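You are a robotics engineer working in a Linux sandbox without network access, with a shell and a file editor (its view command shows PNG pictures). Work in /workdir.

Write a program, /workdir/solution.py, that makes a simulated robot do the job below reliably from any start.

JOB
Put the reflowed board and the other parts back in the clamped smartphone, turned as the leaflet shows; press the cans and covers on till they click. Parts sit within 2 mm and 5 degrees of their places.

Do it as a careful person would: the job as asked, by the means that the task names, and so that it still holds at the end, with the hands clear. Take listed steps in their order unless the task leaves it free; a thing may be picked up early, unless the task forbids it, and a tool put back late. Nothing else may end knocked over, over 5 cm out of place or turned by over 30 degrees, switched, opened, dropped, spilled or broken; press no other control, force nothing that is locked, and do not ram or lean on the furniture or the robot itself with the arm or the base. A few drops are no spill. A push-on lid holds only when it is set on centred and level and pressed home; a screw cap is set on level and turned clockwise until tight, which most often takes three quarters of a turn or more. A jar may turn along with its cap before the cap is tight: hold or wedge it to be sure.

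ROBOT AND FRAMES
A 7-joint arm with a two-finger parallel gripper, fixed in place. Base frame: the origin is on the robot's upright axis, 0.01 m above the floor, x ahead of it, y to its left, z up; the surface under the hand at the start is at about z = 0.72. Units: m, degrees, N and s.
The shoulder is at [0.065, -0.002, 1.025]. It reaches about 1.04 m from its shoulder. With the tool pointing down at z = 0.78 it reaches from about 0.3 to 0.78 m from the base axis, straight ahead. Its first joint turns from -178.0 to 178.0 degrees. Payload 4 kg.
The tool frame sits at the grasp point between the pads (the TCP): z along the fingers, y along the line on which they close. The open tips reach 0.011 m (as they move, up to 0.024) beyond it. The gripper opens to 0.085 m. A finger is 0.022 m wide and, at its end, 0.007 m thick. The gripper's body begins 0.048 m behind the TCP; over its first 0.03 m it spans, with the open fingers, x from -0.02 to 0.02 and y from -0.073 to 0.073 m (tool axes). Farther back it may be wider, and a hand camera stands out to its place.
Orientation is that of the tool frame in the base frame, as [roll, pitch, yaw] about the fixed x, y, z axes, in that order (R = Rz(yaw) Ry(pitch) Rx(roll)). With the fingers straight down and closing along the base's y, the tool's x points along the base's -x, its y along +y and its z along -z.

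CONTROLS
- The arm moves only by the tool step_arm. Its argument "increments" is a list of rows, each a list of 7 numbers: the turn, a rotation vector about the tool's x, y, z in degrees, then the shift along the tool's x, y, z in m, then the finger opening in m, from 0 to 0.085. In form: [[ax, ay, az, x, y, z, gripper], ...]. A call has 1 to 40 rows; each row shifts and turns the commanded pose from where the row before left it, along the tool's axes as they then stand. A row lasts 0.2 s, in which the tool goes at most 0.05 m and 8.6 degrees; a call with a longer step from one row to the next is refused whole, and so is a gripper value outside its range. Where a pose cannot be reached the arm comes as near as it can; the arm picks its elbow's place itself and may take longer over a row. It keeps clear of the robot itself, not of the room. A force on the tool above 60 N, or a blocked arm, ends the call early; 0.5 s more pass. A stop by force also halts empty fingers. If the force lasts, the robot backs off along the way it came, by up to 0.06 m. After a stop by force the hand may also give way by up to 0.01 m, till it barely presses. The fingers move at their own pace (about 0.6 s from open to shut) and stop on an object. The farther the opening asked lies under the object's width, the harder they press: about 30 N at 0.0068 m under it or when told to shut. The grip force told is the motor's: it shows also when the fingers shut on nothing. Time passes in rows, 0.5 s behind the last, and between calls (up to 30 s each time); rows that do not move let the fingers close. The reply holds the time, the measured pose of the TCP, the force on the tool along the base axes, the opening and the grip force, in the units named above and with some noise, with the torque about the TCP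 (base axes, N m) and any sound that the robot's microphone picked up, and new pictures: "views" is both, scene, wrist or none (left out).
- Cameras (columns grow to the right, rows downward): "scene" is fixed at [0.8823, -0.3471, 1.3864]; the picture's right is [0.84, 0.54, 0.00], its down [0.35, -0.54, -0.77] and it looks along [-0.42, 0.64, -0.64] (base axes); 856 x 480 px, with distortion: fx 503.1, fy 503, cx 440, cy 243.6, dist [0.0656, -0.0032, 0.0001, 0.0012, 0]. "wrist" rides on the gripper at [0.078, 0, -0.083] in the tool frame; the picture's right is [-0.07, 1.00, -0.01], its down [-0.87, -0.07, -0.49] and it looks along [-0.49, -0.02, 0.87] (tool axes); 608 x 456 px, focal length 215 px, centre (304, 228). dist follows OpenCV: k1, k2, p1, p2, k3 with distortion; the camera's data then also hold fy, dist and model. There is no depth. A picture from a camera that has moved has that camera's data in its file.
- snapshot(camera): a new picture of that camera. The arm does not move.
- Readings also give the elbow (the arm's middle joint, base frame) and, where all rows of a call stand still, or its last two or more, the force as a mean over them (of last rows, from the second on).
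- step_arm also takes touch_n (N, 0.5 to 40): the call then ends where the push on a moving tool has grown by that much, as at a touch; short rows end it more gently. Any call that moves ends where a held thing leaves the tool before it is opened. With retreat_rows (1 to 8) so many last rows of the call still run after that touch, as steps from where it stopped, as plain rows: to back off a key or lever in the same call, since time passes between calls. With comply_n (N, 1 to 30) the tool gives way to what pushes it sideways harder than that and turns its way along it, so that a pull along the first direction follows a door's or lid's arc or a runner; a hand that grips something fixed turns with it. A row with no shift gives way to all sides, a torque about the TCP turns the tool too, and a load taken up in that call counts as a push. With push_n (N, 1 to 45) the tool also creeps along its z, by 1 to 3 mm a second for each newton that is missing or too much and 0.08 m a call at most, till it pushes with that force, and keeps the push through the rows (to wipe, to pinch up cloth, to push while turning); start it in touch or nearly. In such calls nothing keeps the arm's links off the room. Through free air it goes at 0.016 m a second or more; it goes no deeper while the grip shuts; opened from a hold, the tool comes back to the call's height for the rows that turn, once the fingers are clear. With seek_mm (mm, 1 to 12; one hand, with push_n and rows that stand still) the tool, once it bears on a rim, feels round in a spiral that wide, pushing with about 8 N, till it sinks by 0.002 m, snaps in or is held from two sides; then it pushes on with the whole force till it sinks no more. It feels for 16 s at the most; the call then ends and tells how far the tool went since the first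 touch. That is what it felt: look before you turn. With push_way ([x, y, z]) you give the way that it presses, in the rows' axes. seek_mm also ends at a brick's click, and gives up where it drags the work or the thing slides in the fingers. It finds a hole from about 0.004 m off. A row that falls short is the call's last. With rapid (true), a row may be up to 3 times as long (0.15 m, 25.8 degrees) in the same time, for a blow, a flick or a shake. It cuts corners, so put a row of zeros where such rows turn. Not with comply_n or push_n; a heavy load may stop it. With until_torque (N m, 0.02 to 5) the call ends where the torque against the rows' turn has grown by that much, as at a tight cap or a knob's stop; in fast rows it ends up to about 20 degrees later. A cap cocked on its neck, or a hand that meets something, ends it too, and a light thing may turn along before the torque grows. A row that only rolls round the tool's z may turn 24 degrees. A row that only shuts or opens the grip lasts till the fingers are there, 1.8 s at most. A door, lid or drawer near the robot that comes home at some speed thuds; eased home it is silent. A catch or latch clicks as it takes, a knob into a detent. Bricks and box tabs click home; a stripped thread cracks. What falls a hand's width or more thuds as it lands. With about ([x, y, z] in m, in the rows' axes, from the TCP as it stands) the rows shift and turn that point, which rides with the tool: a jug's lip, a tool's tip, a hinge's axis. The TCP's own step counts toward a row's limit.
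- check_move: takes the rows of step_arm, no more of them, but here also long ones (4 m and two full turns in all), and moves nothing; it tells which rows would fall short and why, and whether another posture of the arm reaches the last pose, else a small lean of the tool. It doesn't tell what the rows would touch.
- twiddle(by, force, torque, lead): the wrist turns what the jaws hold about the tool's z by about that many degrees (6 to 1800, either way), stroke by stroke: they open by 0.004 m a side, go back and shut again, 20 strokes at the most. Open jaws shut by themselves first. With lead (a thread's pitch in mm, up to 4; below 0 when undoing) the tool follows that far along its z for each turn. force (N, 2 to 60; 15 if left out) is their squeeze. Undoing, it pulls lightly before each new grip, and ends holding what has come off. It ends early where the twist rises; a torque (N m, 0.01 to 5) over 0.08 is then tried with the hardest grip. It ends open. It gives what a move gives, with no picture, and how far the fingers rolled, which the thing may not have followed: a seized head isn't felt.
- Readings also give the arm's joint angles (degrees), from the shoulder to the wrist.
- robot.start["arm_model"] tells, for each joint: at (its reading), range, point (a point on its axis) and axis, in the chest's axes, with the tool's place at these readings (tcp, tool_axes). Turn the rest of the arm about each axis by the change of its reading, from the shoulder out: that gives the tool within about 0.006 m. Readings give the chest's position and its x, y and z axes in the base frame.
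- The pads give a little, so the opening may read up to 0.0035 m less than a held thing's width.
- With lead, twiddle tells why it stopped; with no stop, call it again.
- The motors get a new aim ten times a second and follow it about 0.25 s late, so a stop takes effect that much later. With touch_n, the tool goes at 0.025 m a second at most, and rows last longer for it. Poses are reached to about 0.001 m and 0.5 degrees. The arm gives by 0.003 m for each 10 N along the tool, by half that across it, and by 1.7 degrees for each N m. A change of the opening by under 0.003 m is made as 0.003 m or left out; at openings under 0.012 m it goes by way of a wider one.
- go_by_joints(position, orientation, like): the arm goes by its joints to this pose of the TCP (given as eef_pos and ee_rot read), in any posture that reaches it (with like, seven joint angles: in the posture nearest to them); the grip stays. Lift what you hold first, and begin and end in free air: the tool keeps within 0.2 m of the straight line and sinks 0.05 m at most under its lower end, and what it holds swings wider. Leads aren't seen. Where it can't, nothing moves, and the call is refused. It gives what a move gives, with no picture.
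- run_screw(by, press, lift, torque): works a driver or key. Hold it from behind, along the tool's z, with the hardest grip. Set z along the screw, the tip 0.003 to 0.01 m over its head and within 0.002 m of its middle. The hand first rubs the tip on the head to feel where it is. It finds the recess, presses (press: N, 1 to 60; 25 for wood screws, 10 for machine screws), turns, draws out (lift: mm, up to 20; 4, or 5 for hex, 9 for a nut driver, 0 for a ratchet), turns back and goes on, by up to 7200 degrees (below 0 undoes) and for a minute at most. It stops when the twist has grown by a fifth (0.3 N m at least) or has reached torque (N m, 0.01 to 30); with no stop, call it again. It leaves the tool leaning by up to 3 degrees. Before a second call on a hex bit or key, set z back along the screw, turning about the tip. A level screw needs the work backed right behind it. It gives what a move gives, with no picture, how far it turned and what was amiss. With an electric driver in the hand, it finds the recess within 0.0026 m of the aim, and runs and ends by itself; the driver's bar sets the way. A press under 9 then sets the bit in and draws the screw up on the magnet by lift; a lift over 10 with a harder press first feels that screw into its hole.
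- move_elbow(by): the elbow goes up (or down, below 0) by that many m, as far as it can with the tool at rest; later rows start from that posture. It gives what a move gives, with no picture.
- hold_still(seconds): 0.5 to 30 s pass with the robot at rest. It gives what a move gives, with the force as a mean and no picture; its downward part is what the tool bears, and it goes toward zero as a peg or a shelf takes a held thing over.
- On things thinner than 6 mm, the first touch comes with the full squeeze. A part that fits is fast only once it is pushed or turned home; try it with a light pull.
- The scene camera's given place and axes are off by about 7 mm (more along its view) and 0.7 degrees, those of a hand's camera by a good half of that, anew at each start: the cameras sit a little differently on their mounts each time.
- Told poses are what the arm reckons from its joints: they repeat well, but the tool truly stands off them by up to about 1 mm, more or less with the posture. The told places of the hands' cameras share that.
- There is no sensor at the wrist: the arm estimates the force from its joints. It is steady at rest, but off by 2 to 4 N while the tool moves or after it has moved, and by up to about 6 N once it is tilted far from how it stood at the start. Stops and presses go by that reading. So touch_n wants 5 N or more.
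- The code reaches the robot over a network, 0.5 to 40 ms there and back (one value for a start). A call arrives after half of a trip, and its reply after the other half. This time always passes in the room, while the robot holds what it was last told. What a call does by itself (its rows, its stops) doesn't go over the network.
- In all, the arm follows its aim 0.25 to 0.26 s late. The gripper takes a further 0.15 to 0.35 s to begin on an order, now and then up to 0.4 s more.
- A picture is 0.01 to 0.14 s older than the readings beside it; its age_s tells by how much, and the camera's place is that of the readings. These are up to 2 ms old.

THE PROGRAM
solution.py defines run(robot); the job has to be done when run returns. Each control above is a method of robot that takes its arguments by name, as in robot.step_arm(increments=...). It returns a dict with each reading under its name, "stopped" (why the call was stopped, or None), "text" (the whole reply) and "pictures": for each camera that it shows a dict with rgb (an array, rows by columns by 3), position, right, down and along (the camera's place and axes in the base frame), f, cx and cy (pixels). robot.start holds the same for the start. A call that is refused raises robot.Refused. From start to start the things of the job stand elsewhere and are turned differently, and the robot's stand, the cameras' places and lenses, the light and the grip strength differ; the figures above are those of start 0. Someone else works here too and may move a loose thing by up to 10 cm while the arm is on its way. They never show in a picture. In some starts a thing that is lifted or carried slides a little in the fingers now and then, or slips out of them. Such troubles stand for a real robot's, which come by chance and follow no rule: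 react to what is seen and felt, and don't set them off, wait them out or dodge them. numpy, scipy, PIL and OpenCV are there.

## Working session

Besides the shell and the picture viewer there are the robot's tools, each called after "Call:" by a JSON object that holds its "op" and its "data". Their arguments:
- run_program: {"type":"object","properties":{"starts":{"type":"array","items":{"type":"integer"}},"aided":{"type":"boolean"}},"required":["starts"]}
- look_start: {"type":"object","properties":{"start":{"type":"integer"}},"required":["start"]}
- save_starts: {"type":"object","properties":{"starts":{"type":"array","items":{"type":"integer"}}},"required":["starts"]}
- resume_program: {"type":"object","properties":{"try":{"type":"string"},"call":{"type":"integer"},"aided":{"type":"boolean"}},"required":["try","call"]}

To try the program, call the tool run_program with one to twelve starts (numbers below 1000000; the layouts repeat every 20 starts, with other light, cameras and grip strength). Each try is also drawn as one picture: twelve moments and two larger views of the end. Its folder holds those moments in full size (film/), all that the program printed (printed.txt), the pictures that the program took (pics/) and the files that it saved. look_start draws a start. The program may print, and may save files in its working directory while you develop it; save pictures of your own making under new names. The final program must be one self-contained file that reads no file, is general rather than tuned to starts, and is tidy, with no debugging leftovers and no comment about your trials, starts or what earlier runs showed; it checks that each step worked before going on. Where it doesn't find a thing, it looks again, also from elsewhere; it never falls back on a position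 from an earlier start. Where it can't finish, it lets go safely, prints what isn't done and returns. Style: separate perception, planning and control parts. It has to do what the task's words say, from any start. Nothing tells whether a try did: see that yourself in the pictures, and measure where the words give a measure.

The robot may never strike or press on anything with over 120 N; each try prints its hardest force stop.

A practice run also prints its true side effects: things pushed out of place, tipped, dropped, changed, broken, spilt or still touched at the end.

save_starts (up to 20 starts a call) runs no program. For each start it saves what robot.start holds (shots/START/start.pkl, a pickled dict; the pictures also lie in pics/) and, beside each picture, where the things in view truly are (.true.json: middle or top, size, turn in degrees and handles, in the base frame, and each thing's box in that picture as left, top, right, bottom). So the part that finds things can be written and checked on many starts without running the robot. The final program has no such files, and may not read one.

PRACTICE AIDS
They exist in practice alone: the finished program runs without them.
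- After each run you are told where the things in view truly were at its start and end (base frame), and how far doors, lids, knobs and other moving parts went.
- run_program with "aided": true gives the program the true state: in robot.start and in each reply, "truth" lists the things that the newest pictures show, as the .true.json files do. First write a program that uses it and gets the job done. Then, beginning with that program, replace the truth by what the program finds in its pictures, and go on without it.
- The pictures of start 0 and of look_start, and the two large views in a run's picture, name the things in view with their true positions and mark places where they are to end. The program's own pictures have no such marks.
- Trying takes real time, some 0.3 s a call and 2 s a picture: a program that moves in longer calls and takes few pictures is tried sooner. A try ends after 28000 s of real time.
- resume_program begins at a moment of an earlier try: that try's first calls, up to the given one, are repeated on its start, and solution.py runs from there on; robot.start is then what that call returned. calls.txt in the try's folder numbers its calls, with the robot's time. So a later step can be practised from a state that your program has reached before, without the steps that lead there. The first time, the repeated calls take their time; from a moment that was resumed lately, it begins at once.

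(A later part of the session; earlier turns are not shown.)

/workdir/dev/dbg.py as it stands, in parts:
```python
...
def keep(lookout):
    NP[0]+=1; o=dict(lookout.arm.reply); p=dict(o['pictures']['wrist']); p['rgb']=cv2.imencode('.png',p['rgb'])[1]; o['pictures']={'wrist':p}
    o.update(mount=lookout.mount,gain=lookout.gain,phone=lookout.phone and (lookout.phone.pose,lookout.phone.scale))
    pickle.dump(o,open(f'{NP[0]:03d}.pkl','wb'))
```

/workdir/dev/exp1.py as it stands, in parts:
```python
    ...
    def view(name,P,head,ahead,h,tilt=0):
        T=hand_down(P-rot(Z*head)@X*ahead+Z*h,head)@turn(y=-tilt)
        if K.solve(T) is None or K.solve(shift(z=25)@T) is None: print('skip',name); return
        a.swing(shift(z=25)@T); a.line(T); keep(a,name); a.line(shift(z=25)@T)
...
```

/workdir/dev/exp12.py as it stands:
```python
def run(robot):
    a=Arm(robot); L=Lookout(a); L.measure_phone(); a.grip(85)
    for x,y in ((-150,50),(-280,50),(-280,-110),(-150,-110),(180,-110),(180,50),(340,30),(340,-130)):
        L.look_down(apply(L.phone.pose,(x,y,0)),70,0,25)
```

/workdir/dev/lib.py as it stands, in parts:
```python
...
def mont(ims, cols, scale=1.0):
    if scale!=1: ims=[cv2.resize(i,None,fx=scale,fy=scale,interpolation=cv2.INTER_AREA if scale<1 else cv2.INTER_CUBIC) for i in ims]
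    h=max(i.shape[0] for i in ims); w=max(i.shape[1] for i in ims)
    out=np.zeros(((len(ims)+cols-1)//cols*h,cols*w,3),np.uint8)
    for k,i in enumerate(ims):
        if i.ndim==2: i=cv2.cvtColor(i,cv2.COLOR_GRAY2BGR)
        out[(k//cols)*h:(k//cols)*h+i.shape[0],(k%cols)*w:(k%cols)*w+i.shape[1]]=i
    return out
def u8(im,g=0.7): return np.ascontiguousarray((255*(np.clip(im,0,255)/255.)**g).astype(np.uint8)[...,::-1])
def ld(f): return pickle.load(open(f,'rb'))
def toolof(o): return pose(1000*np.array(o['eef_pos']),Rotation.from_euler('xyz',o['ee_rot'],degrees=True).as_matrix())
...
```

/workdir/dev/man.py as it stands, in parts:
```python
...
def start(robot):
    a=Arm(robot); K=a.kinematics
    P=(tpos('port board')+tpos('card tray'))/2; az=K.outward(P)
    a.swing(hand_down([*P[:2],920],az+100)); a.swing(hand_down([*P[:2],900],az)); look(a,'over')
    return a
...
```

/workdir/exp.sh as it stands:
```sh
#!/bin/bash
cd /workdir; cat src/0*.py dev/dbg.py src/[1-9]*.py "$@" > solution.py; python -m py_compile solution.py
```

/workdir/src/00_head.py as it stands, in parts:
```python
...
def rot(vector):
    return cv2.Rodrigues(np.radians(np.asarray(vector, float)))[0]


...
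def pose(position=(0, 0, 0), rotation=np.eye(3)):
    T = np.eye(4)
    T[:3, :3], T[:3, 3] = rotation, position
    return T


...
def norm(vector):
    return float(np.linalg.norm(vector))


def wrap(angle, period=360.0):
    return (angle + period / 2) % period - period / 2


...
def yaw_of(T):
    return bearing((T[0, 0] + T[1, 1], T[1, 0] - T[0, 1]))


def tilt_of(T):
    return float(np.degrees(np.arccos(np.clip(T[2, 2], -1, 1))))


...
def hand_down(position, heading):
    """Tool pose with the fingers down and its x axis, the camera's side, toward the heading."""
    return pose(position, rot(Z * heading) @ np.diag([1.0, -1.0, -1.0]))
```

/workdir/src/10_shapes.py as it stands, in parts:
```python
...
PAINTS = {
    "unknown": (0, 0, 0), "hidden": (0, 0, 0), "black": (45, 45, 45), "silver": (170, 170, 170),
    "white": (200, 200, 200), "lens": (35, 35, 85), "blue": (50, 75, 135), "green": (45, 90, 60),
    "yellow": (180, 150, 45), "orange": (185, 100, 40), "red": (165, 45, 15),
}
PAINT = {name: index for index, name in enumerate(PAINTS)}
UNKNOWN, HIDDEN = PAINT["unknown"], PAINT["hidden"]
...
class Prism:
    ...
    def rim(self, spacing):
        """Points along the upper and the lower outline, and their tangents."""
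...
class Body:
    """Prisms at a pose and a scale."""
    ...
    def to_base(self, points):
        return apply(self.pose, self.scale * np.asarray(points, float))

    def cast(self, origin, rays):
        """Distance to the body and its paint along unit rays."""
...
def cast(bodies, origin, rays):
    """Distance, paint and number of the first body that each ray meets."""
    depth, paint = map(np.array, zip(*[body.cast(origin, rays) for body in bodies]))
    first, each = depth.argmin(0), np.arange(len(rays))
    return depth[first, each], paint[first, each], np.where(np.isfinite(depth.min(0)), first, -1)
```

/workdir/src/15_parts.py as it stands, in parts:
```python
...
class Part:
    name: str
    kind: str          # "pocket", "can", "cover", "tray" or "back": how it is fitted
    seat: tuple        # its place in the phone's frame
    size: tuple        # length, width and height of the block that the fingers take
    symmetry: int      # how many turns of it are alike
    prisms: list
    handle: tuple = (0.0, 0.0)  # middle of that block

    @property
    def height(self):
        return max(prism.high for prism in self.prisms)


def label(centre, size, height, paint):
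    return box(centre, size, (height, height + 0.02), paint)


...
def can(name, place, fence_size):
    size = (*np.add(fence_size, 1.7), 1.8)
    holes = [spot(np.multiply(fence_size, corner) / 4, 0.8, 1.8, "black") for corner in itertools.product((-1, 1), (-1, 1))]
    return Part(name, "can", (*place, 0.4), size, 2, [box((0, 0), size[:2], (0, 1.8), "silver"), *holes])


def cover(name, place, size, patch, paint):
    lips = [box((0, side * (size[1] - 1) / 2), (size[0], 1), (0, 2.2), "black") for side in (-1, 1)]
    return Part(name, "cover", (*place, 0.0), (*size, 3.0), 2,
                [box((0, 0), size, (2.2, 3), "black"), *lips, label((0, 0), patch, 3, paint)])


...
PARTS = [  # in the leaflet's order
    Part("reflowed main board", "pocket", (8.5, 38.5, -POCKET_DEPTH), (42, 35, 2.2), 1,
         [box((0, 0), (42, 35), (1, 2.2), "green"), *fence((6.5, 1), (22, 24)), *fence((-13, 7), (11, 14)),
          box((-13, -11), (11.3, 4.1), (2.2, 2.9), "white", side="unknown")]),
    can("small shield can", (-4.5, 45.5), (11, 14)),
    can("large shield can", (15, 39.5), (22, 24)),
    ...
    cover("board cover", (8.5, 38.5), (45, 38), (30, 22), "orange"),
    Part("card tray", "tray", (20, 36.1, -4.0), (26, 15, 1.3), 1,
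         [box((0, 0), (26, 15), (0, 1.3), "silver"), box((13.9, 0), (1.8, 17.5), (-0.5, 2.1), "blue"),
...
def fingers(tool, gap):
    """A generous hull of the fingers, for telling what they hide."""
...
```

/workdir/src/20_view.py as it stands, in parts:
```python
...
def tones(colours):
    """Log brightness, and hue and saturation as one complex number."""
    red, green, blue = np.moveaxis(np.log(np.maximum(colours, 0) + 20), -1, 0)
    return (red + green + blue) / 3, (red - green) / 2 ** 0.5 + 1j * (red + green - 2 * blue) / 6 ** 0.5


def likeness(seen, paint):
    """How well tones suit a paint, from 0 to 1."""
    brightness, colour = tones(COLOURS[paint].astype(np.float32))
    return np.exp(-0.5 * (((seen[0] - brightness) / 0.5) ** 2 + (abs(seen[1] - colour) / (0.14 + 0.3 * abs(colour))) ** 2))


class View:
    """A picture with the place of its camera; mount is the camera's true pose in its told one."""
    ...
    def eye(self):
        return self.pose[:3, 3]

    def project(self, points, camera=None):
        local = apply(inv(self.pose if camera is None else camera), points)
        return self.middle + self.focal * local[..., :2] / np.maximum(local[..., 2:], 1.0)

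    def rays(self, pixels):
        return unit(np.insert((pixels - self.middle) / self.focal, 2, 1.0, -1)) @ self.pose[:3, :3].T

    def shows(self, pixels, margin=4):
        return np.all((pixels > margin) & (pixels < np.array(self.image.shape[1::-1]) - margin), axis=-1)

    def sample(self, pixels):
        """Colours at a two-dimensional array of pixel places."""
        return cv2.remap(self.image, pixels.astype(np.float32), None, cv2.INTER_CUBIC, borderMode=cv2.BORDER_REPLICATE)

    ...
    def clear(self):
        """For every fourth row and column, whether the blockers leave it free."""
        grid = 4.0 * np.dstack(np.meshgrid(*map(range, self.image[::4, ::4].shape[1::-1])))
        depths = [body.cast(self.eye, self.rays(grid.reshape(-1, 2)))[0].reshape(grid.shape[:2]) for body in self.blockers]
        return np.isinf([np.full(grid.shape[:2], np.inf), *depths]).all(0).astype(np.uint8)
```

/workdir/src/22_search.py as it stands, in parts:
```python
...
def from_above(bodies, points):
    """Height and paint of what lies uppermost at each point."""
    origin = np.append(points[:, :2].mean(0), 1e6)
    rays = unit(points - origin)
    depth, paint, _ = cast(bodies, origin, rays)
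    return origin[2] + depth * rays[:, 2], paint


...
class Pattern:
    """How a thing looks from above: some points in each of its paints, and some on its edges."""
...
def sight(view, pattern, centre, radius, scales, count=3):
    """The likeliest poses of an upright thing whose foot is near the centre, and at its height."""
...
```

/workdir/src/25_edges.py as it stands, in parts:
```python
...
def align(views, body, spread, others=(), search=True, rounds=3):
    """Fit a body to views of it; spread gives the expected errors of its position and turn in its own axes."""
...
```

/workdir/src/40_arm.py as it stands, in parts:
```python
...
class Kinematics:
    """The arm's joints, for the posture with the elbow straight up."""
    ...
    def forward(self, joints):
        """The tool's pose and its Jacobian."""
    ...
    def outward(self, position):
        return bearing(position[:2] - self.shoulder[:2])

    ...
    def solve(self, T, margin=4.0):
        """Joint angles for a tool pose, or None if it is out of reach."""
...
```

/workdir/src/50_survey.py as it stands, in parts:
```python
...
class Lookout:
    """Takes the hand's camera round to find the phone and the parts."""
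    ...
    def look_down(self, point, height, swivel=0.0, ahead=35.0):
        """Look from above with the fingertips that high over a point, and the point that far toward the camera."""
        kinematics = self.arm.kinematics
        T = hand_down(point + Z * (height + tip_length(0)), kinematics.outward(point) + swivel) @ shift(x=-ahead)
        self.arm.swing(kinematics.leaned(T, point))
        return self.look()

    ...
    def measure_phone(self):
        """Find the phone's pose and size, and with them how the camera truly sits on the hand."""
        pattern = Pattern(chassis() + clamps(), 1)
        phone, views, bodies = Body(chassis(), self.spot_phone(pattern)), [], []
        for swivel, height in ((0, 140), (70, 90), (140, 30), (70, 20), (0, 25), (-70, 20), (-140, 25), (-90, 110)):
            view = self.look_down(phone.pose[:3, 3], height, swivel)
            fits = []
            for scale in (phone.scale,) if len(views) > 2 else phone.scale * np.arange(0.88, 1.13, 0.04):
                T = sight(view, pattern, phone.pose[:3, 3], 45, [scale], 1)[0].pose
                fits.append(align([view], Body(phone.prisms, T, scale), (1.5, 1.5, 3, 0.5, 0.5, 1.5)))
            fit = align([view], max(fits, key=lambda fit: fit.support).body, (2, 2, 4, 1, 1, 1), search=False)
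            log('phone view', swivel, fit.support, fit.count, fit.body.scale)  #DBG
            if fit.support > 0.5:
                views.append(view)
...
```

Call:
{"op": "run_program", "data": {"starts": [11,25], "aided": true}}

```text
start 11: the program ran to its end; ended at 87 s after 46 calls; force stops 0; side effects: none; picture: runs/021_start11/film.png
truly, at the start (base frame, m): reflowed main board middle [0.411, 0.389, 0.736], turned -78.0 degrees; main camera middle [0.352, 0.358, 0.738], turned -100.0 degrees; wide camera middle [0.34, 0.41, 0.737], turned -42.0 degrees; macro camera middle [0.267, 0.453, 0.737], turned 95.0 degrees; earpiece middle [0.256, 0.501, 0.736], turned -69.0 degrees; coin motor middle [0.324, 0.463, 0.736], turned 122.0 degrees; audio jack middle [0.28, 0.398, 0.737], turned 9.0 degrees; loudspeaker middle [0.289, 0.345, 0.737], turned -62.0 degrees; port board middle [0.224, 0.336, 0.737], turned 100.0 degrees; phone battery middle [0.665, 0.164, 0.737], turned 105.0 degrees; card tray middle [0.507, 0.054, 0.735], turned -58.0 degrees; large shield can middle [0.392, 0.452, 0.734], turned 106.0 degrees; small shield can middle [0.377, 0.516, 0.734], turned 17.0 degrees; board cover middle [0.579, 0.103, 0.734], turned 124.0 degrees; lower cover middle [0.201, 0.424, 0.734], turned -74.0 degrees; back cover middle [0.539, -0.063, 0.73], turned -40.0 degrees
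truly, at the end (base frame, m): reflowed main board middle [0.411, 0.389, 0.736], turned -78.0 degrees; main camera middle [0.352, 0.358, 0.738], turned -100.0 degrees; wide camera middle [0.34, 0.41, 0.737], turned -42.0 degrees; loudspeaker middle [0.289, 0.345, 0.737], turned -62.0 degrees; port board middle [0.224, 0.336, 0.737], turned 100.0 degrees; phone battery middle [0.665, 0.164, 0.737], turned 105.0 degrees; card tray middle [0.507, 0.054, 0.735], turned -58.0 degrees; large shield can middle [0.392, 0.452, 0.734], turned 106.0 degrees; small shield can middle [0.377, 0.516, 0.734], turned 17.0 degrees; board cover middle [0.579, 0.103, 0.734], turned 124.0 degrees; lower cover middle [0.201, 0.424, 0.734], turned -74.0 degrees; back cover middle [0.539, -0.063, 0.73], turned -40.0 degrees; blue parts board middle [0.629, 0.063, 0.728], turned -55.0 degrees; screen cloth middle [0.951, -0.199, 0.929], its own corners [[0.958, -0.056, 0.929], [0.811, -0.187, 0.929], [0.942, -0.336, 0.929], [1.09, -0.204, 0.929]], 100% lying open; display box middle [0.917, -0.217, 0.678], turned -49.0 degrees; display box middle [0.917, -0.217, 0.64], turned -54.0 degrees

start 25: the program ran to its end; ended at 93 s after 50 calls; force stops 0; side effects: none; picture: runs/021_start25/film.png
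truly, at the start (base frame, m): reflowed main board middle [0.544, 0.504, 0.751], turned 170.0 degrees; main camera middle [0.516, 0.455, 0.753], turned -59.0 degrees; wide camera middle [0.478, 0.487, 0.752], turned -34.0 degrees; earpiece middle [0.37, 0.511, 0.751], turned -33.0 degrees; audio jack middle [0.443, 0.447, 0.752], turned 45.0 degrees; loudspeaker middle [0.484, 0.417, 0.752], turned 147.0 degrees; port board middle [0.432, 0.374, 0.751], turned -179.0 degrees; phone battery middle [0.788, 0.184, 0.752], turned 104.0 degrees; card tray middle [0.616, 0.159, 0.75], turned -72.0 degrees; large shield can middle [0.498, 0.547, 0.749], turned -39.0 degrees; small shield can middle [0.453, 0.586, 0.749], turned -136.0 degrees; board cover middle [0.697, 0.166, 0.749], turned 101.0 degrees; lower cover middle [0.368, 0.428, 0.749], turned 143.0 degrees; back cover middle [0.796, 0.013, 0.744], turned 89.0 degrees; blue parts board middle [0.437, 0.477, 0.743], turned -41.0 degrees
truly, at the end (base frame, m): reflowed main board middle [0.544, 0.504, 0.751], turned 170.0 degrees; port board middle [0.432, 0.374, 0.751], turned -179.0 degrees; phone battery middle [0.788, 0.184, 0.752], turned 104.0 degrees; card tray middle [0.616, 0.159, 0.75], turned -72.0 degrees; board cover middle [0.697, 0.166, 0.749], turned 101.0 degrees; lower cover middle [0.368, 0.428, 0.749], turned 143.0 degrees; back cover middle [0.796, 0.013, 0.744], turned 89.0 degrees; blue parts board middle [0.724, 0.12, 0.743], turned -77.0 degrees; screen cloth middle [1.11, -0.096, 0.945], its own corners [[1.107, 0.047, 0.946], [0.969, -0.093, 0.946], [1.111, -0.233, 0.946], [1.249, -0.092, 0.946]], 100% lying open
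```

```bash
cd /workdir; for r in runs/021*; do grep -v "phone view" $r/log.txt; grep "phone view" $r/log.txt | awk '{printf "%s(%s) ", $5,$7}'; echo; done; cat >> dev/lib.py <<'E'
def log(*a): pass
def vw(f):
    o=ld(f); p=o['pictures']['wrist']; p['rgb']=cv2.imdecode(p['rgb'],1)
    v=View(p,o['mount'],[fingers(toolof(o),o['finger_gap']*1000)],o['gain']); v.o=o; return v
E
cat > tmp/w.py <<'E'
exec(open('/workdir/dev/lib.py').read())
ims=[u8(vw(glob.glob(f'runs/{sys.argv[2]}/{int(n):03d}.pkl')[0]).image,.9)[:340] for n in sys.argv[3:]]
cv2.imwrite(f'tmp/{sys.argv[1]}.png',mont(ims,min(2,len(ims))))
E
python tmp/w.py w21a 021_start25 9 11 14 15
```

```text
28/8 touch 2.841 [-0.9 -1 3.1] 14.
29/8 phone [481.56 253.35 751.4 -0.01 -0.03 -50.93] 1.058 mount [-1.24 -3.33 -4.45 0.02 -0.08 -0] gain [1.2 1.2 1.26]
0.908(1.04) 0.975(0.92) 0.979(0.956) 0.987(1.053) 0.947(1.056) 0.954(1.057) 0.904(1.057) 0.989(1.058) 
32/8 touch -2.207 [-0.6 -1.7 4.2] 13.6
33/8 phone [610.5 324.68 764.72 0.03 -0.02 -46.38] 0.968 mount [-0.66 3.48 4.1 0.1 0.01 -0.04] gain [0.9 0.85 0.89]
0.918(0.96) 0.956(0.96) 0.958(0.97) 0.978(0.967) 0.944(0.967) 0.932(0.967) 0.907(0.967) 0.978(0.967) 
```

View /workdir/tmp/w21a.png

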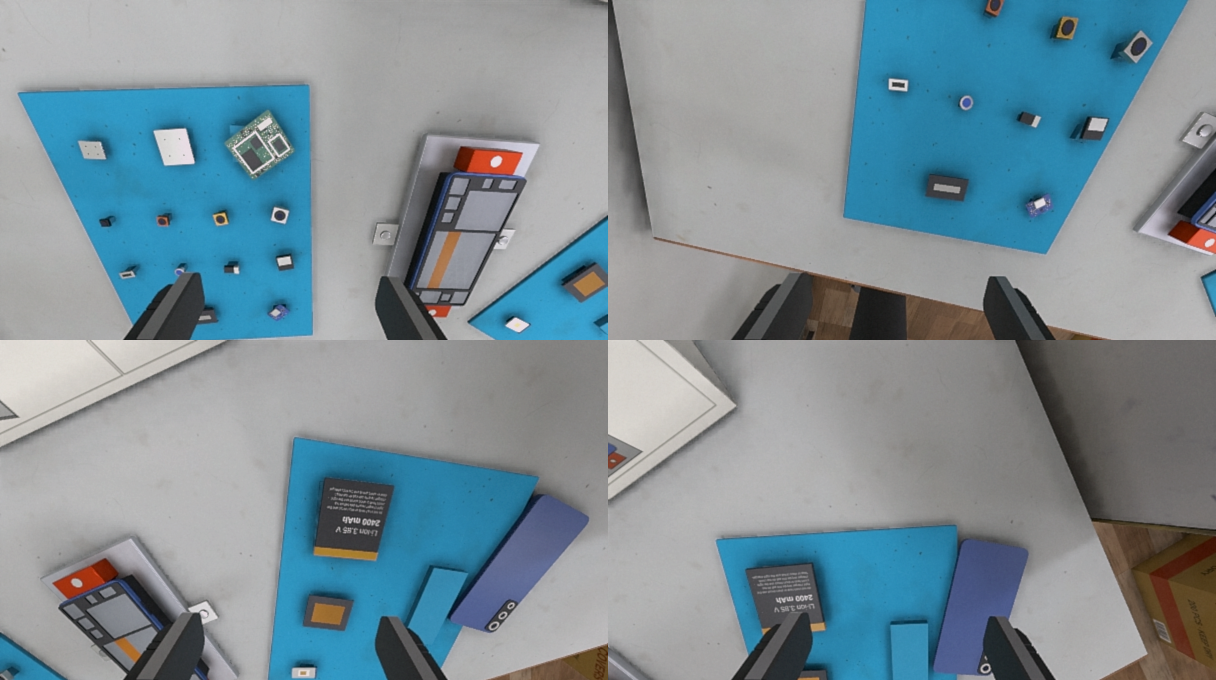

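```bash
cd /workdir && python - <<'E'
s=open('src/15_parts.py').read()
s=s.replace("    handle: tuple = (0.0, 0.0)  # middle of that block\n","    hollow: float = 0.0  # how far it sinks over a narrow stand\n")
s=s.replace('''"silver"), *holes])''','''"silver"), *holes], 1.3)''').replace("label((0, 0), patch, 3, paint)])","label((0, 0), patch, 3, paint)], 2.2)")
s=s.replace("(20, 36.1, -4.0)","(20.2, 36.1, -4.1)")
s=s.replace('''        return max(prism.high for prism in self.prisms)
''','''        return max(prism.high for prism in self.prisms)

    @functools.cached_property
    def pattern(self):
        return Pattern(self.prisms, self.symmetry)
''')
open('src/15_parts.py','w').write(s)
s=open('src/50_survey.py').read()
s=s.replace("for swivel, height in ((0, 140), (70, 90), (140, 30), (70, 20), (0, 25), (-70, 20), (-140, 25), (-90, 110)):\n            view = self.look_down(phone.pose[:3, 3], height, swivel)",
"for height, swivel, ahead in ((140, 0, 35), (90, 70, 75), (30, 140, 20), (20, 80, 0), (25, 0, 60), (20, -80, 80),\n                                      (25, -140, 30), (100, -90, -10)):\n            view = self.look_down(phone.pose[:3, 3], height, swivel, ahead)")
open('src/50_survey.py','w').write(s)
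E
cat > src/28_identify.py <<'E'
def resemblance(view, body, others=()):
    """How well the colours in a view suit the body's paints, from 0 to 1."""
    corners = view.project(body.to_base(np.vstack([prism.rim(3)[0] for prism in body.prisms])))
    pixels = np.dstack(np.meshgrid(*np.linspace(corners.min(0), corners.max(0), 60).T))
    _, paints, owner = cast([body, *others, *view.blockers], view.eye, view.rays(pixels.reshape(-1, 2)))
    paints = np.where(owner == 0, paints, UNKNOWN).reshape(60, 60) * view.shows(pixels)
    seen, scores, weights = tones(view.sample(pixels)), [0.01], [0.01]
    for paint in set(paints.ravel()) - {UNKNOWN, PAINT["lens"]}:
        inner = cv2.erode((paints == paint).astype(np.uint8), np.ones((3, 3))) > 0
        if inner.any():
            scores.append(likeness(seen, paint)[inner].mean() + 0.01)
            weights.append(inner.sum() ** 0.5)
    return float(np.exp(np.average(np.log(scores), weights=weights)))


E
cat > tmp/id1.py <<'E'
exec(open('/workdir/dev/lib.py').read())
for run in sys.argv[1:]:
    views=[vw(f) for f in sorted(glob.glob(f'runs/{run}/[0-9]*.pkl'))[8:16]]; PT,S=views[0].o['phone']; TR={t['name']:t for v in views for t in v.o['truth']}
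    for p in PARTS:
        t0=time.time(); z=PT[2,3]+S*(-26 if p.kind=='back' else -16-p.hollow); ss=[]
        for v in views:
            c=v.eye+v.pose[:3,2]*80; ss+=sight(v,p.pattern,(*c[:2],z),130,[S])
        ss.sort(key=lambda s:-s.score); out=[[],[]]
        for s in ss[:8]:
            f=align([s.view],Body(p.prisms,s.pose,S),(1,1,.5,0,0,4) if p.kind!='back' else (2,2,3,3,3,2))
            ok=p.name in TR and norm(f.body.pose[:2,3]-1000*np.array(TR[p.name]['centre'][:2]))<2.5 and abs(wrap(yaw_of(f.body.pose)-TR[p.name]['yaw'],360/p.symmetry))<8
            out[int(not ok)].append(f'{s.score*100:.0f}/{f.support*100:.0f}/{resemblance(s.view,f.body)*100:.0f}')
        print(p.name[:12],*out[0][:3],'| WRONG',*out[1][:3],f'{time.time()-t0:.1f}s')
E
OMP_NUM_THREADS=1 python tmp/id1.py 021_start11 021_start25
```

```text
reflowed mai 51/96/54 49/95/55 | WRONG 33/34/33 31/39/30 29/27/32 0.7s
small shield 84/100/99 78/100/96 | WRONG 58/49/64 58/76/97 56/76/97 1.3s
large shield 83/100/99 68/100/78 | WRONG 63/51/94 49/82/91 48/66/52 0.6s
macro camera 26/85/39 | WRONG 37/59/37 36/69/29 32/74/33 0.8s
wide camera 37/88/47 25/100/24 23/100/26 | WRONG 18/51/16 17/61/19 16/63/27 0.9s
main camera 69/85/91 63/91/91 55/100/83 | WRONG 51/42/73 50/58/74 39/38/63 1.0s
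earpiece 68/100/92 53/100/74 | WRONG 46/47/71 45/46/64 43/57/57 1.2s
selfie camer | WRONG 58/58/76 53/54/84 52/45/76 0.7s
audio jack 73/65/73 65/100/78 56/80/58 | WRONG 58/80/74 55/65/69 54/57/68 1.9s
port board 52/86/79 48/74/79 | WRONG 38/52/52 32/62/52 32/38/62 1.8s
loudspeaker 72/99/83 69/83/78 | WRONG 50/45/73 49/53/76 46/48/60 2.3s
coin motor 59/94/71 58/100/77 52/100/68 | WRONG 38/28/39 36/62/34 35/65/33 0.5s
phone batter 61/99/84 | WRONG 34/47/59 27/35/57 25/59/44 0.5s
lower cover 65/98/92 64/93/87 | WRONG 55/60/81 41/61/67 40/64/48 0.6s
board cover 66/100/88 54/83/79 | WRONG 23/28/37 21/31/37 20/28/28 0.4s
card tray 62/95/81 | WRONG 21/34/36 18/45/38 18/61/42 0.9s
back cover 58/92/91 | WRONG 47/82/75 23/18/24 22/24/56 0.9s
reflowed mai 49/96/55 47/78/43 | WRONG 30/30/32 30/47/33 29/45/32 0.7s
small shield 84/100/99 81/100/99 | WRONG 64/77/81 61/54/69 58/38/88 1.1s
large shield 82/100/96 79/100/90 | WRONG 64/46/86 56/65/61 55/73/97 0.5s
macro camera 20/98/28 19/93/45 17/95/24 | WRONG 38/40/37 37/66/30 31/73/33 0.7s
wide camera 37/89/50 23/100/26 21/100/28 | WRONG 18/66/17 17/60/21 16/53/21 0.9s
main camera 64/98/91 62/96/87 | WRONG 54/48/70 46/46/66 38/49/64 0.9s
earpiece 74/100/86 55/100/80 | WRONG 48/49/71 47/52/69 46/61/70 1.0s
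selfie camer | WRONG 51/48/82 50/67/86 49/42/77 0.6s
audio jack 72/88/77 59/67/52 58/71/54 | WRONG 75/67/74 57/71/66 57/85/63 1.8s
port board 55/84/76 52/81/75 49/83/83 | WRONG 41/48/73 40/24/65 38/48/60 1.6s
loudspeaker 74/100/84 56/96/56 | WRONG 59/52/79 50/68/82 48/44/56 2.2s
coin motor 58/100/79 56/100/78 40/0/60 | WRONG 38/41/40 37/57/35 35/63/37 0.4s
phone batter 61/98/85 | WRONG 36/42/51 29/62/41 24/22/45 0.5s
lower cover 63/94/83 62/100/86 | WRONG 56/46/81 46/58/71 43/42/61 0.5s
board cover 62/97/85 53/92/75 | WRONG 23/28/31 21/19/33 20/38/35 0.4s
card tray 27/84/57 | WRONG 21/43/45 19/47/42 18/30/17 0.9s
back cover 53/99/87 | WRONG 25/40/35 21/32/36 20/24/27 0.9s
```

```bash
cd /workdir
./exp.sh dev/exp12.py
```

```text
(no output)
```

Call:
{"op": "run_program", "data": {"starts": [20,22,23,30,33,36], "aided": true}}

```text
start 20: the program ran to its end; ended at 91 s after 50 calls; force stops 0; side effects: none; picture: runs/022_start20/film.png
truly, at the start (base frame, m): reflowed main board middle [0.435, 0.513, 0.736], turned -33.0 degrees; main camera middle [0.365, 0.483, 0.738], turned 130.0 degrees; wide camera middle [0.407, 0.455, 0.737], turned -39.0 degrees; macro camera middle [0.288, 0.477, 0.737], turned -34.0 degrees; earpiece middle [0.244, 0.507, 0.736], turned -30.0 degrees; coin motor middle [0.281, 0.554, 0.736], turned 124.0 degrees; audio jack middle [0.33, 0.443, 0.737], turned -140.0 degrees; loudspeaker middle [0.377, 0.407, 0.737], turned 145.0 degrees; port board middle [0.325, 0.357, 0.736], turned -27.0 degrees; phone battery middle [0.697, 0.306, 0.737], turned 150.0 degrees; card tray middle [0.565, 0.169, 0.735], turned 111.0 degrees; large shield can middle [0.383, 0.555, 0.734], turned 147.0 degrees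; small shield can middle [0.331, 0.596, 0.734], turned -126.0 degrees; board cover middle [0.624, 0.228, 0.734], turned 122.0 degrees; lower cover middle [0.248, 0.416, 0.734], turned -25.0 degrees; back cover middle [0.764, 0.104, 0.728], turned 131.0 degrees
truly, at the end (base frame, m): reflowed main board middle [0.435, 0.513, 0.736], turned -33.0 degrees; main camera middle [0.365, 0.483, 0.738], turned 130.0 degrees; wide camera middle [0.407, 0.455, 0.737], turned -39.0 degrees; macro camera middle [0.288, 0.477, 0.737], turned -34.0 degrees; earpiece middle [0.244, 0.507, 0.736], turned -30.0 degrees; audio jack middle [0.33, 0.443, 0.737], turned -140.0 degrees; loudspeaker middle [0.377, 0.407, 0.737], turned 145.0 degrees; port board middle [0.325, 0.357, 0.736], turned -27.0 degrees; phone battery middle [0.697, 0.306, 0.737], turned 150.0 degrees; card tray middle [0.565, 0.169, 0.735], turned 111.0 degrees; large shield can middle [0.383, 0.555, 0.734], turned 147.0 degrees; small shield can middle [0.331, 0.596, 0.734], turned -126.0 degrees; board cover middle [0.624, 0.228, 0.734], turned 122.0 degrees; lower cover middle [0.248, 0.416, 0.734], turned -25.0 degrees; back cover middle [0.764, 0.104, 0.728], turned 131.0 degrees; blue parts board middle [0.683, 0.202, 0.727], turned -44.0 degrees

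start 22: the program ran to its end; ended at 93 s after 50 calls; force stops 0; side effects: none; picture: runs/022_start22/film.png
truly, at the start (base frame, m): reflowed main board middle [0.468, 0.378, 0.752], turned -25.0 degrees; main camera middle [0.437, 0.313, 0.753], turned 131.0 degrees; wide camera middle [0.401, 0.349, 0.753], turned -32.0 degrees; earpiece middle [0.286, 0.371, 0.752], turned -31.0 degrees; audio jack middle [0.365, 0.305, 0.752], turned 47.0 degrees; loudspeaker middle [0.41, 0.269, 0.752], turned -60.0 degrees; port board middle [0.355, 0.222, 0.752], turned 137.0 degrees; phone battery middle [0.741, 0.09, 0.752], turned 118.0 degrees; card tray middle [0.58, -0.003, 0.751], turned -73.0 degrees; large shield can middle [0.421, 0.413, 0.75], turned -33.0 degrees; small shield can middle [0.371, 0.454, 0.75], turned 54.0 degrees; board cover middle [0.656, 0.043, 0.749], turned 117.0 degrees; lower cover middle [0.287, 0.283, 0.749], turned 142.0 degrees; back cover middle [0.617, -0.122, 0.745], turned 10.0 degrees; blue parts board middle [0.358, 0.337, 0.743], turned -39.0 degrees
truly, at the end (base frame, m): reflowed main board middle [0.468, 0.378, 0.752], turned -25.0 degrees; main camera middle [0.437, 0.313, 0.753], turned 131.0 degrees; wide camera middle [0.401, 0.349, 0.753], turned -32.0 degrees; audio jack middle [0.365, 0.305, 0.752], turned 47.0 degrees; loudspeaker middle [0.41, 0.269, 0.752], turned -60.0 degrees; port board middle [0.355, 0.222, 0.752], turned 137.0 degrees; phone battery middle [0.741, 0.09, 0.752], turned 118.0 degrees; card tray middle [0.58, -0.003, 0.751], turned -73.0 degrees; large shield can middle [0.421, 0.413, 0.75], turned -33.0 degrees; small shield can middle [0.371, 0.454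, 0.75], turned 54.0 degrees; board cover middle [0.656, 0.043, 0.749], turned 117.0 degrees; lower cover middle [0.287, 0.283, 0.749], turned 142.0 degrees; back cover middle [0.617, -0.122, 0.745], turned 10.0 degrees; blue parts board middle [0.7, 0.003, 0.743], turned -58.0 degrees; screen cloth middle [1.034, -0.256, 0.945], its own corners [[1.041, -0.113, 0.945], [0.894, -0.244, 0.945], [1.026, -0.393, 0.945], [1.173, -0.262, 0.945]], 100% lying open; display box middle [1.0, -0.275, 0.692], turned -49.0 degrees

start 23: the program ran to its end; ended at 88 s after 45 calls; force stops 0; side effects: none; picture: runs/022_start23/film.png
truly, at the start (base frame, m): reflowed main board middle [0.436, 0.51, 0.745], turned 101.0 degrees; main camera middle [0.407, 0.452, 0.746], turned 118.0 degrees; wide camera middle [0.294, 0.484, 0.746], turned 166.0 degrees; macro camera middle [0.33, 0.526, 0.746], turned -51.0 degrees; selfie camera middle [0.292, 0.563, 0.745], turned 137.0 degrees; earpiece middle [0.251, 0.519, 0.745], turned -46.0 degrees; coin motor middle [0.368, 0.49, 0.745], turned 136.0 degrees; audio jack middle [0.33, 0.447, 0.745], turned -139.0 degrees; loudspeaker middle [0.37, 0.413, 0.745], turned 154.0 degrees; port board middle [0.311, 0.367, 0.745], turned 149.0 degrees; phone battery middle [0.665, 0.319, 0.745], turned -12.0 degrees; card tray middle [0.567, 0.156, 0.744], turned 158.0 degrees; large shield can middle [0.393, 0.554, 0.743], turned 141.0 degrees; small shield can middle [0.346, 0.599, 0.743], turned 36.0 degrees; board cover middle [0.614, 0.226, 0.742], turned 172.0 degrees; lower cover middle [0.246, 0.432, 0.742], turned -44.0 degrees
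truly, at the end (base frame, m): reflowed main board middle [0.436, 0.51, 0.745], turned 101.0 degrees; main camera middle [0.407, 0.452, 0.746], turned 118.0 degrees; wide camera middle [0.294, 0.484, 0.746], turned 166.0 degrees; audio jack middle [0.33, 0.447, 0.745], turned -139.0 degrees; loudspeaker middle [0.37, 0.413, 0.745], turned 154.0 degrees; port board middle [0.311, 0.367, 0.745], turned 149.0 degrees; phone battery middle [0.665, 0.319, 0.745], turned -12.0 degrees; card tray middle [0.567, 0.156, 0.744], turned 158.0 degrees; large shield can middle [0.393, 0.554, 0.743], turned 141.0 degrees; board cover middle [0.614, 0.226, 0.742], turned 172.0 degrees; lower cover middle [0.246, 0.432, 0.742], turned -44.0 degrees; back cover middle [0.609, 0.052, 0.736], turned 52.0 degrees; blue parts board middle [0.673, 0.212, 0.736], turned -29.0 degrees; screen cloth middle [1.06, 0.01, 0.938], its own corners [[1.039, 0.152, 0.938], [0.92, -0.005, 0.938], [1.078, -0.126, 0.938], [1.197, 0.031, 0.938]], 100% lying open; display box middle [1.03, -0.015, 0.685], turned -37.0 degrees; display box middle [1.03, -0.015, 0.648], turned -42.0 degrees

start 30: the program crashed; ended at 0 s after 0 calls; force stops 0; side effects: none; picture: runs/022_start30/film.png
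truly, at the start (base frame, m): reflowed main board middle [0.682, 0.223, 0.75], turned 53.0 degrees; main camera middle [0.611, 0.219, 0.751], turned -95.0 degrees; wide camera middle [0.623, 0.273, 0.751], turned -95.0 degrees; audio jack middle [0.566, 0.285, 0.75], turned -16.0 degrees; loudspeaker middle [0.559, 0.238, 0.75], turned -108.0 degrees; port board middle [0.488, 0.253, 0.75], turned -93.0 degrees; phone battery middle [0.702, -0.108, 0.75], turned -98.0 degrees; card tray middle [0.516, -0.085, 0.749], turned -94.0 degrees; large shield can middle [0.69, 0.285, 0.747], turned 83.0 degrees; small shield can middle [0.704, 0.348, 0.747], turned -13.0 degrees; board cover middle [0.599, -0.101, 0.747], turned 97.0 degrees; lower cover middle [0.509, 0.349, 0.747], turned 84.0 degrees; back cover middle [0.628, -0.313, 0.741], turned 102.0 degrees; blue parts board middle [0.592, 0.306, 0.741], turned -102.0 degrees
truly, at the end (base frame, m): reflowed main board middle [0.682, 0.223, 0.75], turned 53.0 degrees; main camera middle [0.611, 0.219, 0.751], turned -95.0 degrees; wide camera middle [0.623, 0.273, 0.751], turned -95.0 degrees; audio jack middle [0.566, 0.285, 0.75], turned -16.0 degrees; loudspeaker middle [0.559, 0.238, 0.75], turned -108.0 degrees; port board middle [0.488, 0.253, 0.75], turned -93.0 degrees; phone battery middle [0.702, -0.108, 0.75], turned -98.0 degrees; card tray middle [0.516, -0.085, 0.749], turned -94.0 degrees; large shield can middle [0.69, 0.285, 0.747], turned 83.0 degrees; small shield can middle [0.704, 0.348, 0.747], turned -13.0 degrees; board cover middle [0.599, -0.101, 0.747], turned 97.0 degrees; lower cover middle [0.509, 0.349, 0.747], turned 84.0 degrees; back cover middle [0.628, -0.313, 0.741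], turned 102.0 degrees; blue parts board middle [0.592, 0.306, 0.741], turned -102.0 degrees
Traceback (most recent call last):
  File "solution.py", line 900, in run
    a=Arm(robot); L=Lookout(a); L.measure_phone(); a.grip(85)
                                ~~~~~~~~~~~~~~~^^
  File "solution.py", line 870, in measure_phone
    view = self.look_down(phone.pose[:3, 3], height, swivel, ahead)
  File "solution.py", line 849, in look_down
    self.arm.swing(kinematics.leaned(T, point))
    ~~~~~~~~~~~~~~^^^^^^^^^^^^^^^^^^^^^^^^^^^^^
  File "solution.py", line 785, in swing
    self.swing(shift(z=sag) @ middle)
    ~~~~~~~~~~^^^^^^^^^^^^^^^^^^^^^^^
  File "solution.py", line 785, in swing
    self.swing(shift(z=sag) @ middle)
    ~~~~~~~~~~^^^^^^^^^^^^^^^^^^^^^^^
  File "solution.py", line 785, in swing
    self.swing(shift(z=sag) @ middle)
    ~~~~~~~~~~^^^^^^^^^^^^^^^^^^^^^^^
  File "solution.py", line 779, in swing
    joints = self.kinematics.solve(target)
  File "solution.py", line 704, in solve
    reached, jacobian = self.forward(joints)
                        ~~~~~~~~~~~~^^^^^^^^
  File "solution.py", line 681, in forward
    return T, np.vstack([np.radians(np.cross(axes, T[:3, 3] - np.array(points))).T, np.array(axes).T])
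                                    ~~~~~~~~^^^^^^^^^^^^^^^^^^^^^^^^^^^^^^^^^^^
RecursionError: maximum recursion depth exceeded

start 33: the program ran to its end; ended at 93 s after 51 calls; force stops 0; side effects: none; picture: runs/022_start33/film.png
truly, at the start (base frame, m): reflowed main board middle [0.726, -0.028, 0.751], turned 110.0 degrees; main camera middle [0.665, -0.053, 0.752], turned 108.0 degrees; wide camera middle [0.655, -0.004, 0.752], turned -68.0 degrees; audio jack middle [0.603, -0.015, 0.751], turned -6.0 degrees; loudspeaker middle [0.615, -0.063, 0.751], turned -110.0 degrees; port board middle [0.546, -0.077, 0.751], turned 99.0 degrees; phone battery middle [0.645, -0.354, 0.752], turned 121.0 degrees; card tray middle [0.474, -0.388, 0.75], turned 86.0 degrees; large shield can middle [0.708, 0.036, 0.749], turned 109.0 degrees; small shield can middle [0.693, 0.097, 0.749], turned -160.0 degrees; board cover middle [0.555, -0.381, 0.749], turned -85.0 degrees; lower cover middle [0.526, 0.011, 0.749], turned 108.0 degrees; back cover middle [0.584, -0.588, 0.743], turned -153.0 degrees; blue parts board middle [0.615, 0.012, 0.743], turned -76.0 degrees
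truly, at the end (base frame, m): reflowed main board middle [0.726, -0.028, 0.751], turned 110.0 degrees; main camera middle [0.665, -0.053, 0.752], turned 108.0 degrees; wide camera middle [0.655, -0.004, 0.752], turned -68.0 degrees; phone battery middle [0.645, -0.354, 0.752], turned 121.0 degrees; card tray middle [0.474, -0.388, 0.75], turned 86.0 degrees; large shield can middle [0.708, 0.036, 0.749], turned 109.0 degrees; small shield can middle [0.693, 0.097, 0.749], turned -160.0 degrees; board cover middle [0.555, -0.381, 0.749], turned -85.0 degrees; lower cover middle [0.526, 0.011, 0.749], turned 108.0 degrees; back cover middle [0.584, -0.588, 0.743], turned -153.0 degrees; blue parts board middle [0.582, -0.428, 0.743], turned -77.0 degrees; display box middle [0.624, -0.862, 0.698], turned -93.0 degrees; screen cloth middle [0.662, -0.873, 0.945], its own corners [[0.766, -0.775, 0.945], [0.569, -0.767, 0.945], [0.561, -0.965, 0.945], [0.758, -0.973, 0.945]], 100% lying open; display box middle [0.624, -0.862, 0.657], turned -98.0 degrees

start 36: the program crashed; ended at 0 s after 0 calls; force stops 0; side effects: none; picture: runs/022_start36/film.png
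truly, at the start (base frame, m): reflowed main board middle [0.47, 0.444, 0.749], turned -63.0 degrees; main camera middle [0.426, 0.401, 0.75], turned 151.0 degrees; wide camera middle [0.397, 0.446, 0.75], turned 129.0 degrees; macro camera middle [0.371, 0.482, 0.75], turned 100.0 degrees; selfie camera middle [0.343, 0.524, 0.749], turned 140.0 degrees; earpiece middle [0.298, 0.494, 0.749], turned -47.0 degrees; coin motor middle [0.327, 0.453, 0.749], turned -55.0 degrees; audio jack middle [0.355, 0.415, 0.749], turned -172.0 degrees; loudspeaker middle [0.381, 0.372, 0.749], turned -64.0 degrees; port board middle [0.329, 0.342, 0.749], turned 151.0 degrees; phone battery middle [0.729, 0.281, 0.749], turned 148.0 degrees; card tray middle [0.61, 0.145, 0.748], turned 147.0 degrees; large shield can middle [0.435, 0.498, 0.747], turned 131.0 degrees; small shield can middle [0.399, 0.549, 0.747], turned -153.0 degrees; board cover middle [0.665, 0.204, 0.746], turned -33.0 degrees; lower cover middle [0.276, 0.412, 0.746], turned -49.0 degrees
truly, at the end (base frame, m): reflowed main board middle [0.47, 0.444, 0.749], turned -63.0 degrees; main camera middle [0.426, 0.401, 0.75], turned 151.0 degrees; wide camera middle [0.397, 0.446, 0.75], turned 129.0 degrees; macro camera middle [0.371, 0.482, 0.75], turned 100.0 degrees; selfie camera middle [0.343, 0.524, 0.749], turned 140.0 degrees; earpiece middle [0.298, 0.494, 0.749], turned -47.0 degrees; coin motor middle [0.327, 0.453, 0.749], turned -55.0 degrees; audio jack middle [0.355, 0.415, 0.749], turned -172.0 degrees; loudspeaker middle [0.381, 0.372, 0.749], turned -64.0 degrees; port board middle [0.329, 0.342, 0.749], turned 151.0 degrees; phone battery middle [0.729, 0.281, 0.749], turned 148.0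 degrees; card tray middle [0.61, 0.145, 0.748], turned 147.0 degrees; large shield can middle [0.435, 0.498, 0.747], turned 131.0 degrees; small shield can middle [0.399, 0.549, 0.747], turned -153.0 degrees; board cover middle [0.665, 0.204, 0.746], turned -33.0 degrees; lower cover middle [0.276, 0.412, 0.746], turned -49.0 degrees
Traceback (most recent call last):
  File "solution.py", line 900, in run
    a=Arm(robot); L=Lookout(a); L.measure_phone(); a.grip(85)
                                ~~~~~~~~~~~~~~~^^
  File "solution.py", line 870, in measure_phone
    view = self.look_down(phone.pose[:3, 3], height, swivel, ahead)
  File "solution.py", line 849, in look_down
    self.arm.swing(kinematics.leaned(T, point))
    ~~~~~~~~~~~~~~^^^^^^^^^^^^^^^^^^^^^^^^^^^^^
  File "solution.py", line 785, in swing
    self.swing(shift(z=sag) @ middle)
    ~~~~~~~~~~^^^^^^^^^^^^^^^^^^^^^^^
  File "solution.py", line 785, in swing
    self.swing(shift(z=sag) @ middle)
    ~~~~~~~~~~^^^^^^^^^^^^^^^^^^^^^^^
  File "solution.py", line 785, in swing
    self.swing(shift(z=sag) @ middle)
    ~~~~~~~~~~^^^^^^^^^^^^^^^^^^^^^^^
  File "solution.py", line 779, in swing
    joints = self.kinematics.solve(target)
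  File "solution.py", line 704, in solve
    reached, jacobian = self.forward(joints)
                        ~~~~~~~~~~~~^^^^^^^^
  File "solution.py", line 681, in forward
    return T, np.vstack([np.radians(np.cross(axes, T[:3, 3] - np.array(points))).T, np.array(axes).T])
                                    ~~~~~~~~^^^^^^^^^^^^^^^^^^^^^^^^^^^^^^^^^^^
RecursionError: maximum recursion depth exceeded
```

```bash
cd /workdir && export OMP_NUM_THREADS=1; for r in runs/022*; do grep -v "phone view" $r/log.txt; done; python - <<'E'
exec(open('/workdir/dev/lib.py').read())
for s in range(20):
    o=ld(f'shots/{s}/start.pkl'); K=Kinematics(o); q=np.array(o['joint angles']); T=toolof(o)
    g=K.solve(hand_down(T[:3,3],K.outward(T[:3,3]))); P=np.array([K.forward(q+(g-q)*t)[0] for t in np.linspace(0,1,21)]); d=P[:,:3,3]-T[:3,3]
    if abs(d).max()>10: print(s,q,'out',(np.linalg.norm(P[:,:2,3],axis=1)-norm(T[:2,3])).max().round(),'z',d[:,2].min().round(),d[:,2].max().round(),max(180-tilt_of(p) for p in P))
print(K.low,K.high)
E
cat > tmp/col.py <<'E'
exec(open('/workdir/dev/lib.py').read())
C={}
for run in sys.argv[1:]:
    views=[vw(f) for f in sorted(glob.glob(f'runs/{run}/[0-9]*.pkl'))[8:16]]; PT,S=views[0].o['phone']; TR={t['name']:t for v in views for t in v.o['truth']}
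    for p in PARTS:
        if p.name not in TR: continue
        z=PT[2,3]+S*(-26 if p.kind=='back' else -16-p.hollow); T=pose((*(1000*np.array(TR[p.name]['centre'][:2])),z),rot(Z*TR[p.name]['yaw']))
        for v in views:
            if norm(v.eye[:2]-T[:2,3])>130: continue
            f=align([v],Body(p.prisms,T,S),(1,1,.5,0,0,1) if p.kind!='back' else (2,2,3,3,3,2))
            if f.support<.6 or f.count<30: continue
            for paint,pts in p.pattern.patches.items():
                pts=pts.copy(); pts[:,2]=from_above([Body(p.prisms,np.eye(4))],pts)[0]; px=v.project(f.body.to_base(pts))
                if v.shows(px).all() and v.clear[(px[:,1]/4).astype(int),(px[:,0]/4).astype(int)].all(): C.setdefault((p.name[:9],list(PAINTS)[paint]),[]).append(np.median(v.sample(px[None])[0],0))
for k,c in C.items():
    c=np.array(c); L,h=tones(c); print(*k,len(c),np.median(c,0).astype(int),f'L {np.exp(L.min())-20:.0f}..{np.exp(L.max())-20:.0f} sat {abs(h).min():.2f}..{abs(h).max():.2f}',*( np.degrees(np.angle(h/h.mean()))[[np.angle(h/h.mean()).argmin(),np.angle(h/h.mean()).argmax()]].round() if abs(h.mean())>.15 else ''))
E
python tmp/col.py 021_start11 021_start25 022_start20 022_start22 022_start23 022_start33
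```

```text
32/8 touch -2.356 [-1.1 1.2 1.5] 13.5
33/8 phone [537.97 360.27 751.54 -0.04 -0.05 -38.77] 1.074 mount [2.43 0.55 3.29 -0.03 0.05 -0.14] gain [1.11 1.03 1.04]
32/8 touch -2.779 [-1.1 -0.8 2] 13.7
33/8 phone [564.53 195.42 766.67 -0.04 -0.04 -50.8] 1.035 mount [-3.83 -2.29 2.09 0.02 -0.24 0.36] gain [0.88 0.86 0.89]
27/8 touch 4.66 [-2.5 -1.2 1.5] 14.
28/8 phone [511.61 362.47 759.74 -0.06 0.01 -39.47] 1.053 mount [2.42 0.48 -4.89 -0.5 -0.26 -0.3] gain [0.96 1 0.95]
33/8 touch -4.447 [-1 1.7 0.1] 13.6
34/8 phone [638.07 -221.38 765.91 -0.01 -0.05 -94.56] 1.017 mount [-0.84 0.34 5.46 -0.33 -0.3 0.29] gain [0.98 0.97 0.97]
1 [-31.1  31.3 -57.1  85.2  26.4  77.9 152.2] out -0.0 z -19.0 -0.0 3.9624510593300784
10 [124.1 -50.   77.4  95.4  48.7  96.1 133.7] out -0.0 z -0.0 160.0 20.03015826689574
13 [-52.5  33.6 -81.   82.5  33.1  91.3 154.1] out -0.0 z -35.0 -0.0 8.093478980128566
18 [-22.5  35.4 -54.6  78.7  28.6  80.2 148.4] out -0.0 z -19.0 -0.0 3.8078542821865824
19 [-30.1  25.3 -70.3  82.2  23.7  88.8 141.2] out 0.0 z -23.0 -0.0 4.8880342310934
[-175. -126. -175.    2. -175. -117. -175.] [175. 126. 175. 145. 175. 117. 175.]
reflowed  white 11 [176 175 172] L 157..221 sat 0.02..0.04
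reflowed  green 10 [64 83 75] L 56..102 sat 0.10..0.18
small shi silver 8 [173 172 171] L 108..186 sat 0.00..0.02
large shi silver 11 [149 147 144] L 120..254 sat 0.01..0.02
macro cam orange 9 [113  81  70] L 67..101 sat 0.20..0.41 -15.0 9.0
macro cam black 9 [59 40 40] L 40..54 sat 0.16..0.30 -22.0 14.0
wide came yellow 13 [152 128  80] L 84..160 sat 0.20..0.48 -6.0 5.0
wide came black 13 [48 41 39] L 35..64 sat 0.04..0.25
main came black 8 [55 55 60] L 42..97 sat 0.02..0.06
main came silver 8 [186 185 184] L 135..227 sat 0.00..0.02
selfie ca black 6 [39 54 60] L 32..64 sat 0.15..0.31 -2.0 7.0
audio jac black 11 [47 48 52] L 40..64 sat 0.02..0.11
audio jac white 11 [186 186 182] L 156..210 sat 0.01..0.03
port boar silver 7 [181 180 180] L 158..223 sat 0.01..0.02
port boar blue 7 [ 71  84 119] L 72..106 sat 0.20..0.38 -5.0 11.0
loudspeak black 7 [49 49 51] L 38..66 sat 0.02..0.05
loudspeak silver 7 [197 195 193] L 143..223 sat 0.00..0.03
coin moto silver 11 [118 124 133] L 89..161 sat 0.07..0.15
coin moto blue 11 [ 46  65 116] L 58..93 sat 0.41..0.73 -10.0 6.0
phone bat orange 7 [163 117  54] L 94..139 sat 0.39..0.78 -11.0 5.0
phone bat black 7 [56 55 56] L 47..77 sat 0.01..0.03
lower cov black 9 [50 53 56] L 38..60 sat 0.04..0.09
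lower cov silver 9 [152 152 149] L 107..196 sat 0.01..0.02
board cov orange 7 [179 105  49] L 87..122 sat 0.59..0.77 -3.0 6.0
board cov black 7 [63 64 68] L 54..75 sat 0.02..0.05
card tray yellow 6 [217 178  98] L 103..204 sat 0.21..0.65 -4.0 11.0
card tray silver 6 [201 199 199] L 156..224 sat 0.01..0.04
back cove black 7 [50 50 53] L 24..71 sat 0.01..0.08
back cove blue 7 [ 64  93 140] L 67..111 sat 0.32..0.52 -3.0 4.0
earpiece black 5 [49 50 50] L 44..75 sat 0.01..0.03
earpiece silver 5 [170 170 172] L 156..207 sat 0.01..0.02
```

```bash
cd /workdir && for r in runs/021* runs/022_start{20,22,23,33}; do sed -n '20,35p' $r/calls_log.txt | grep "gap 1[345]" | sed 's/.*err \[[^ ]* [^ ]* \([^]]*\)\].*F \[[^,]*, [^,]*, \([^]]*\)\].*/\1(\2)/' | tr '\n' ' '; echo; done
```

```text
-0.86(1.2) 0.04(1.7) 0.14(1.6) 0.44(0.6) -0.26(0.4) -0.06(0.5) 0.24(1.5) -0.36(1.0) 0.34(1.1) 1.34(3.1) -0.06(0.0) 
-0.11(0.0) 0.09(0.2) -0.11(0.5) 0.39(0.7) -0.41(0.6) 0.29(0.1) 0.39(0.2) -0.41(-0.1) -0.11(0.1) 0.19(0.5) -0.11(-0.5) 0.09(0.4) 0.79(2.8) 2.29(4.2) -0.11(-0.4) 
-0.26(1.0) 0.14(-1.5) 0.44(-1.3) -0.46(0.5) 0.44(-0.3) 0.04(-1.4) -0.06(-0.7) 0.14(-0.1) -0.36(-1.6) -0.36(-0.8) 0.14(-0.1) 0.34(-1.7) 0.64(0.0) 2.14(1.5) -0.16(-1.5) 
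-0.58(-2.3) -0.18(-0.9) -0.38(-0.9) 0.02(-0.4) 0.32(-0.9) -0.58(-1.6) 0.52(-0.4) -0.38(-1.7) -0.08(-1.2) 0.32(-0.4) -0.58(-1.4) 0.02(-1.3) 0.52(-0.9) 1.72(2.0) 0.32(-1.9) 
-1.04(-0.2) -0.14(-0.3) -0.04(1.2) 0.26(0.8) -0.64(0.0) 0.16(-1.5) 0.46(-1.6) 0.16(-1.0) 1.66(1.5) -0.04(-1.0) 
-0.35(-0.3) 0.45(-0.3) -0.55(-0.6) 0.45(-0.8) -0.75(-0.8) 0.25(-1.0) 0.25(-1.1) 0.35(-0.6) -0.25(-0.3) -0.05(-0.5) 0.05(-0.6) 0.15(-1.1) 0.35(-1.0) 0.05(0.3) 1.55(0.1) -0.25(-0.5) 
```

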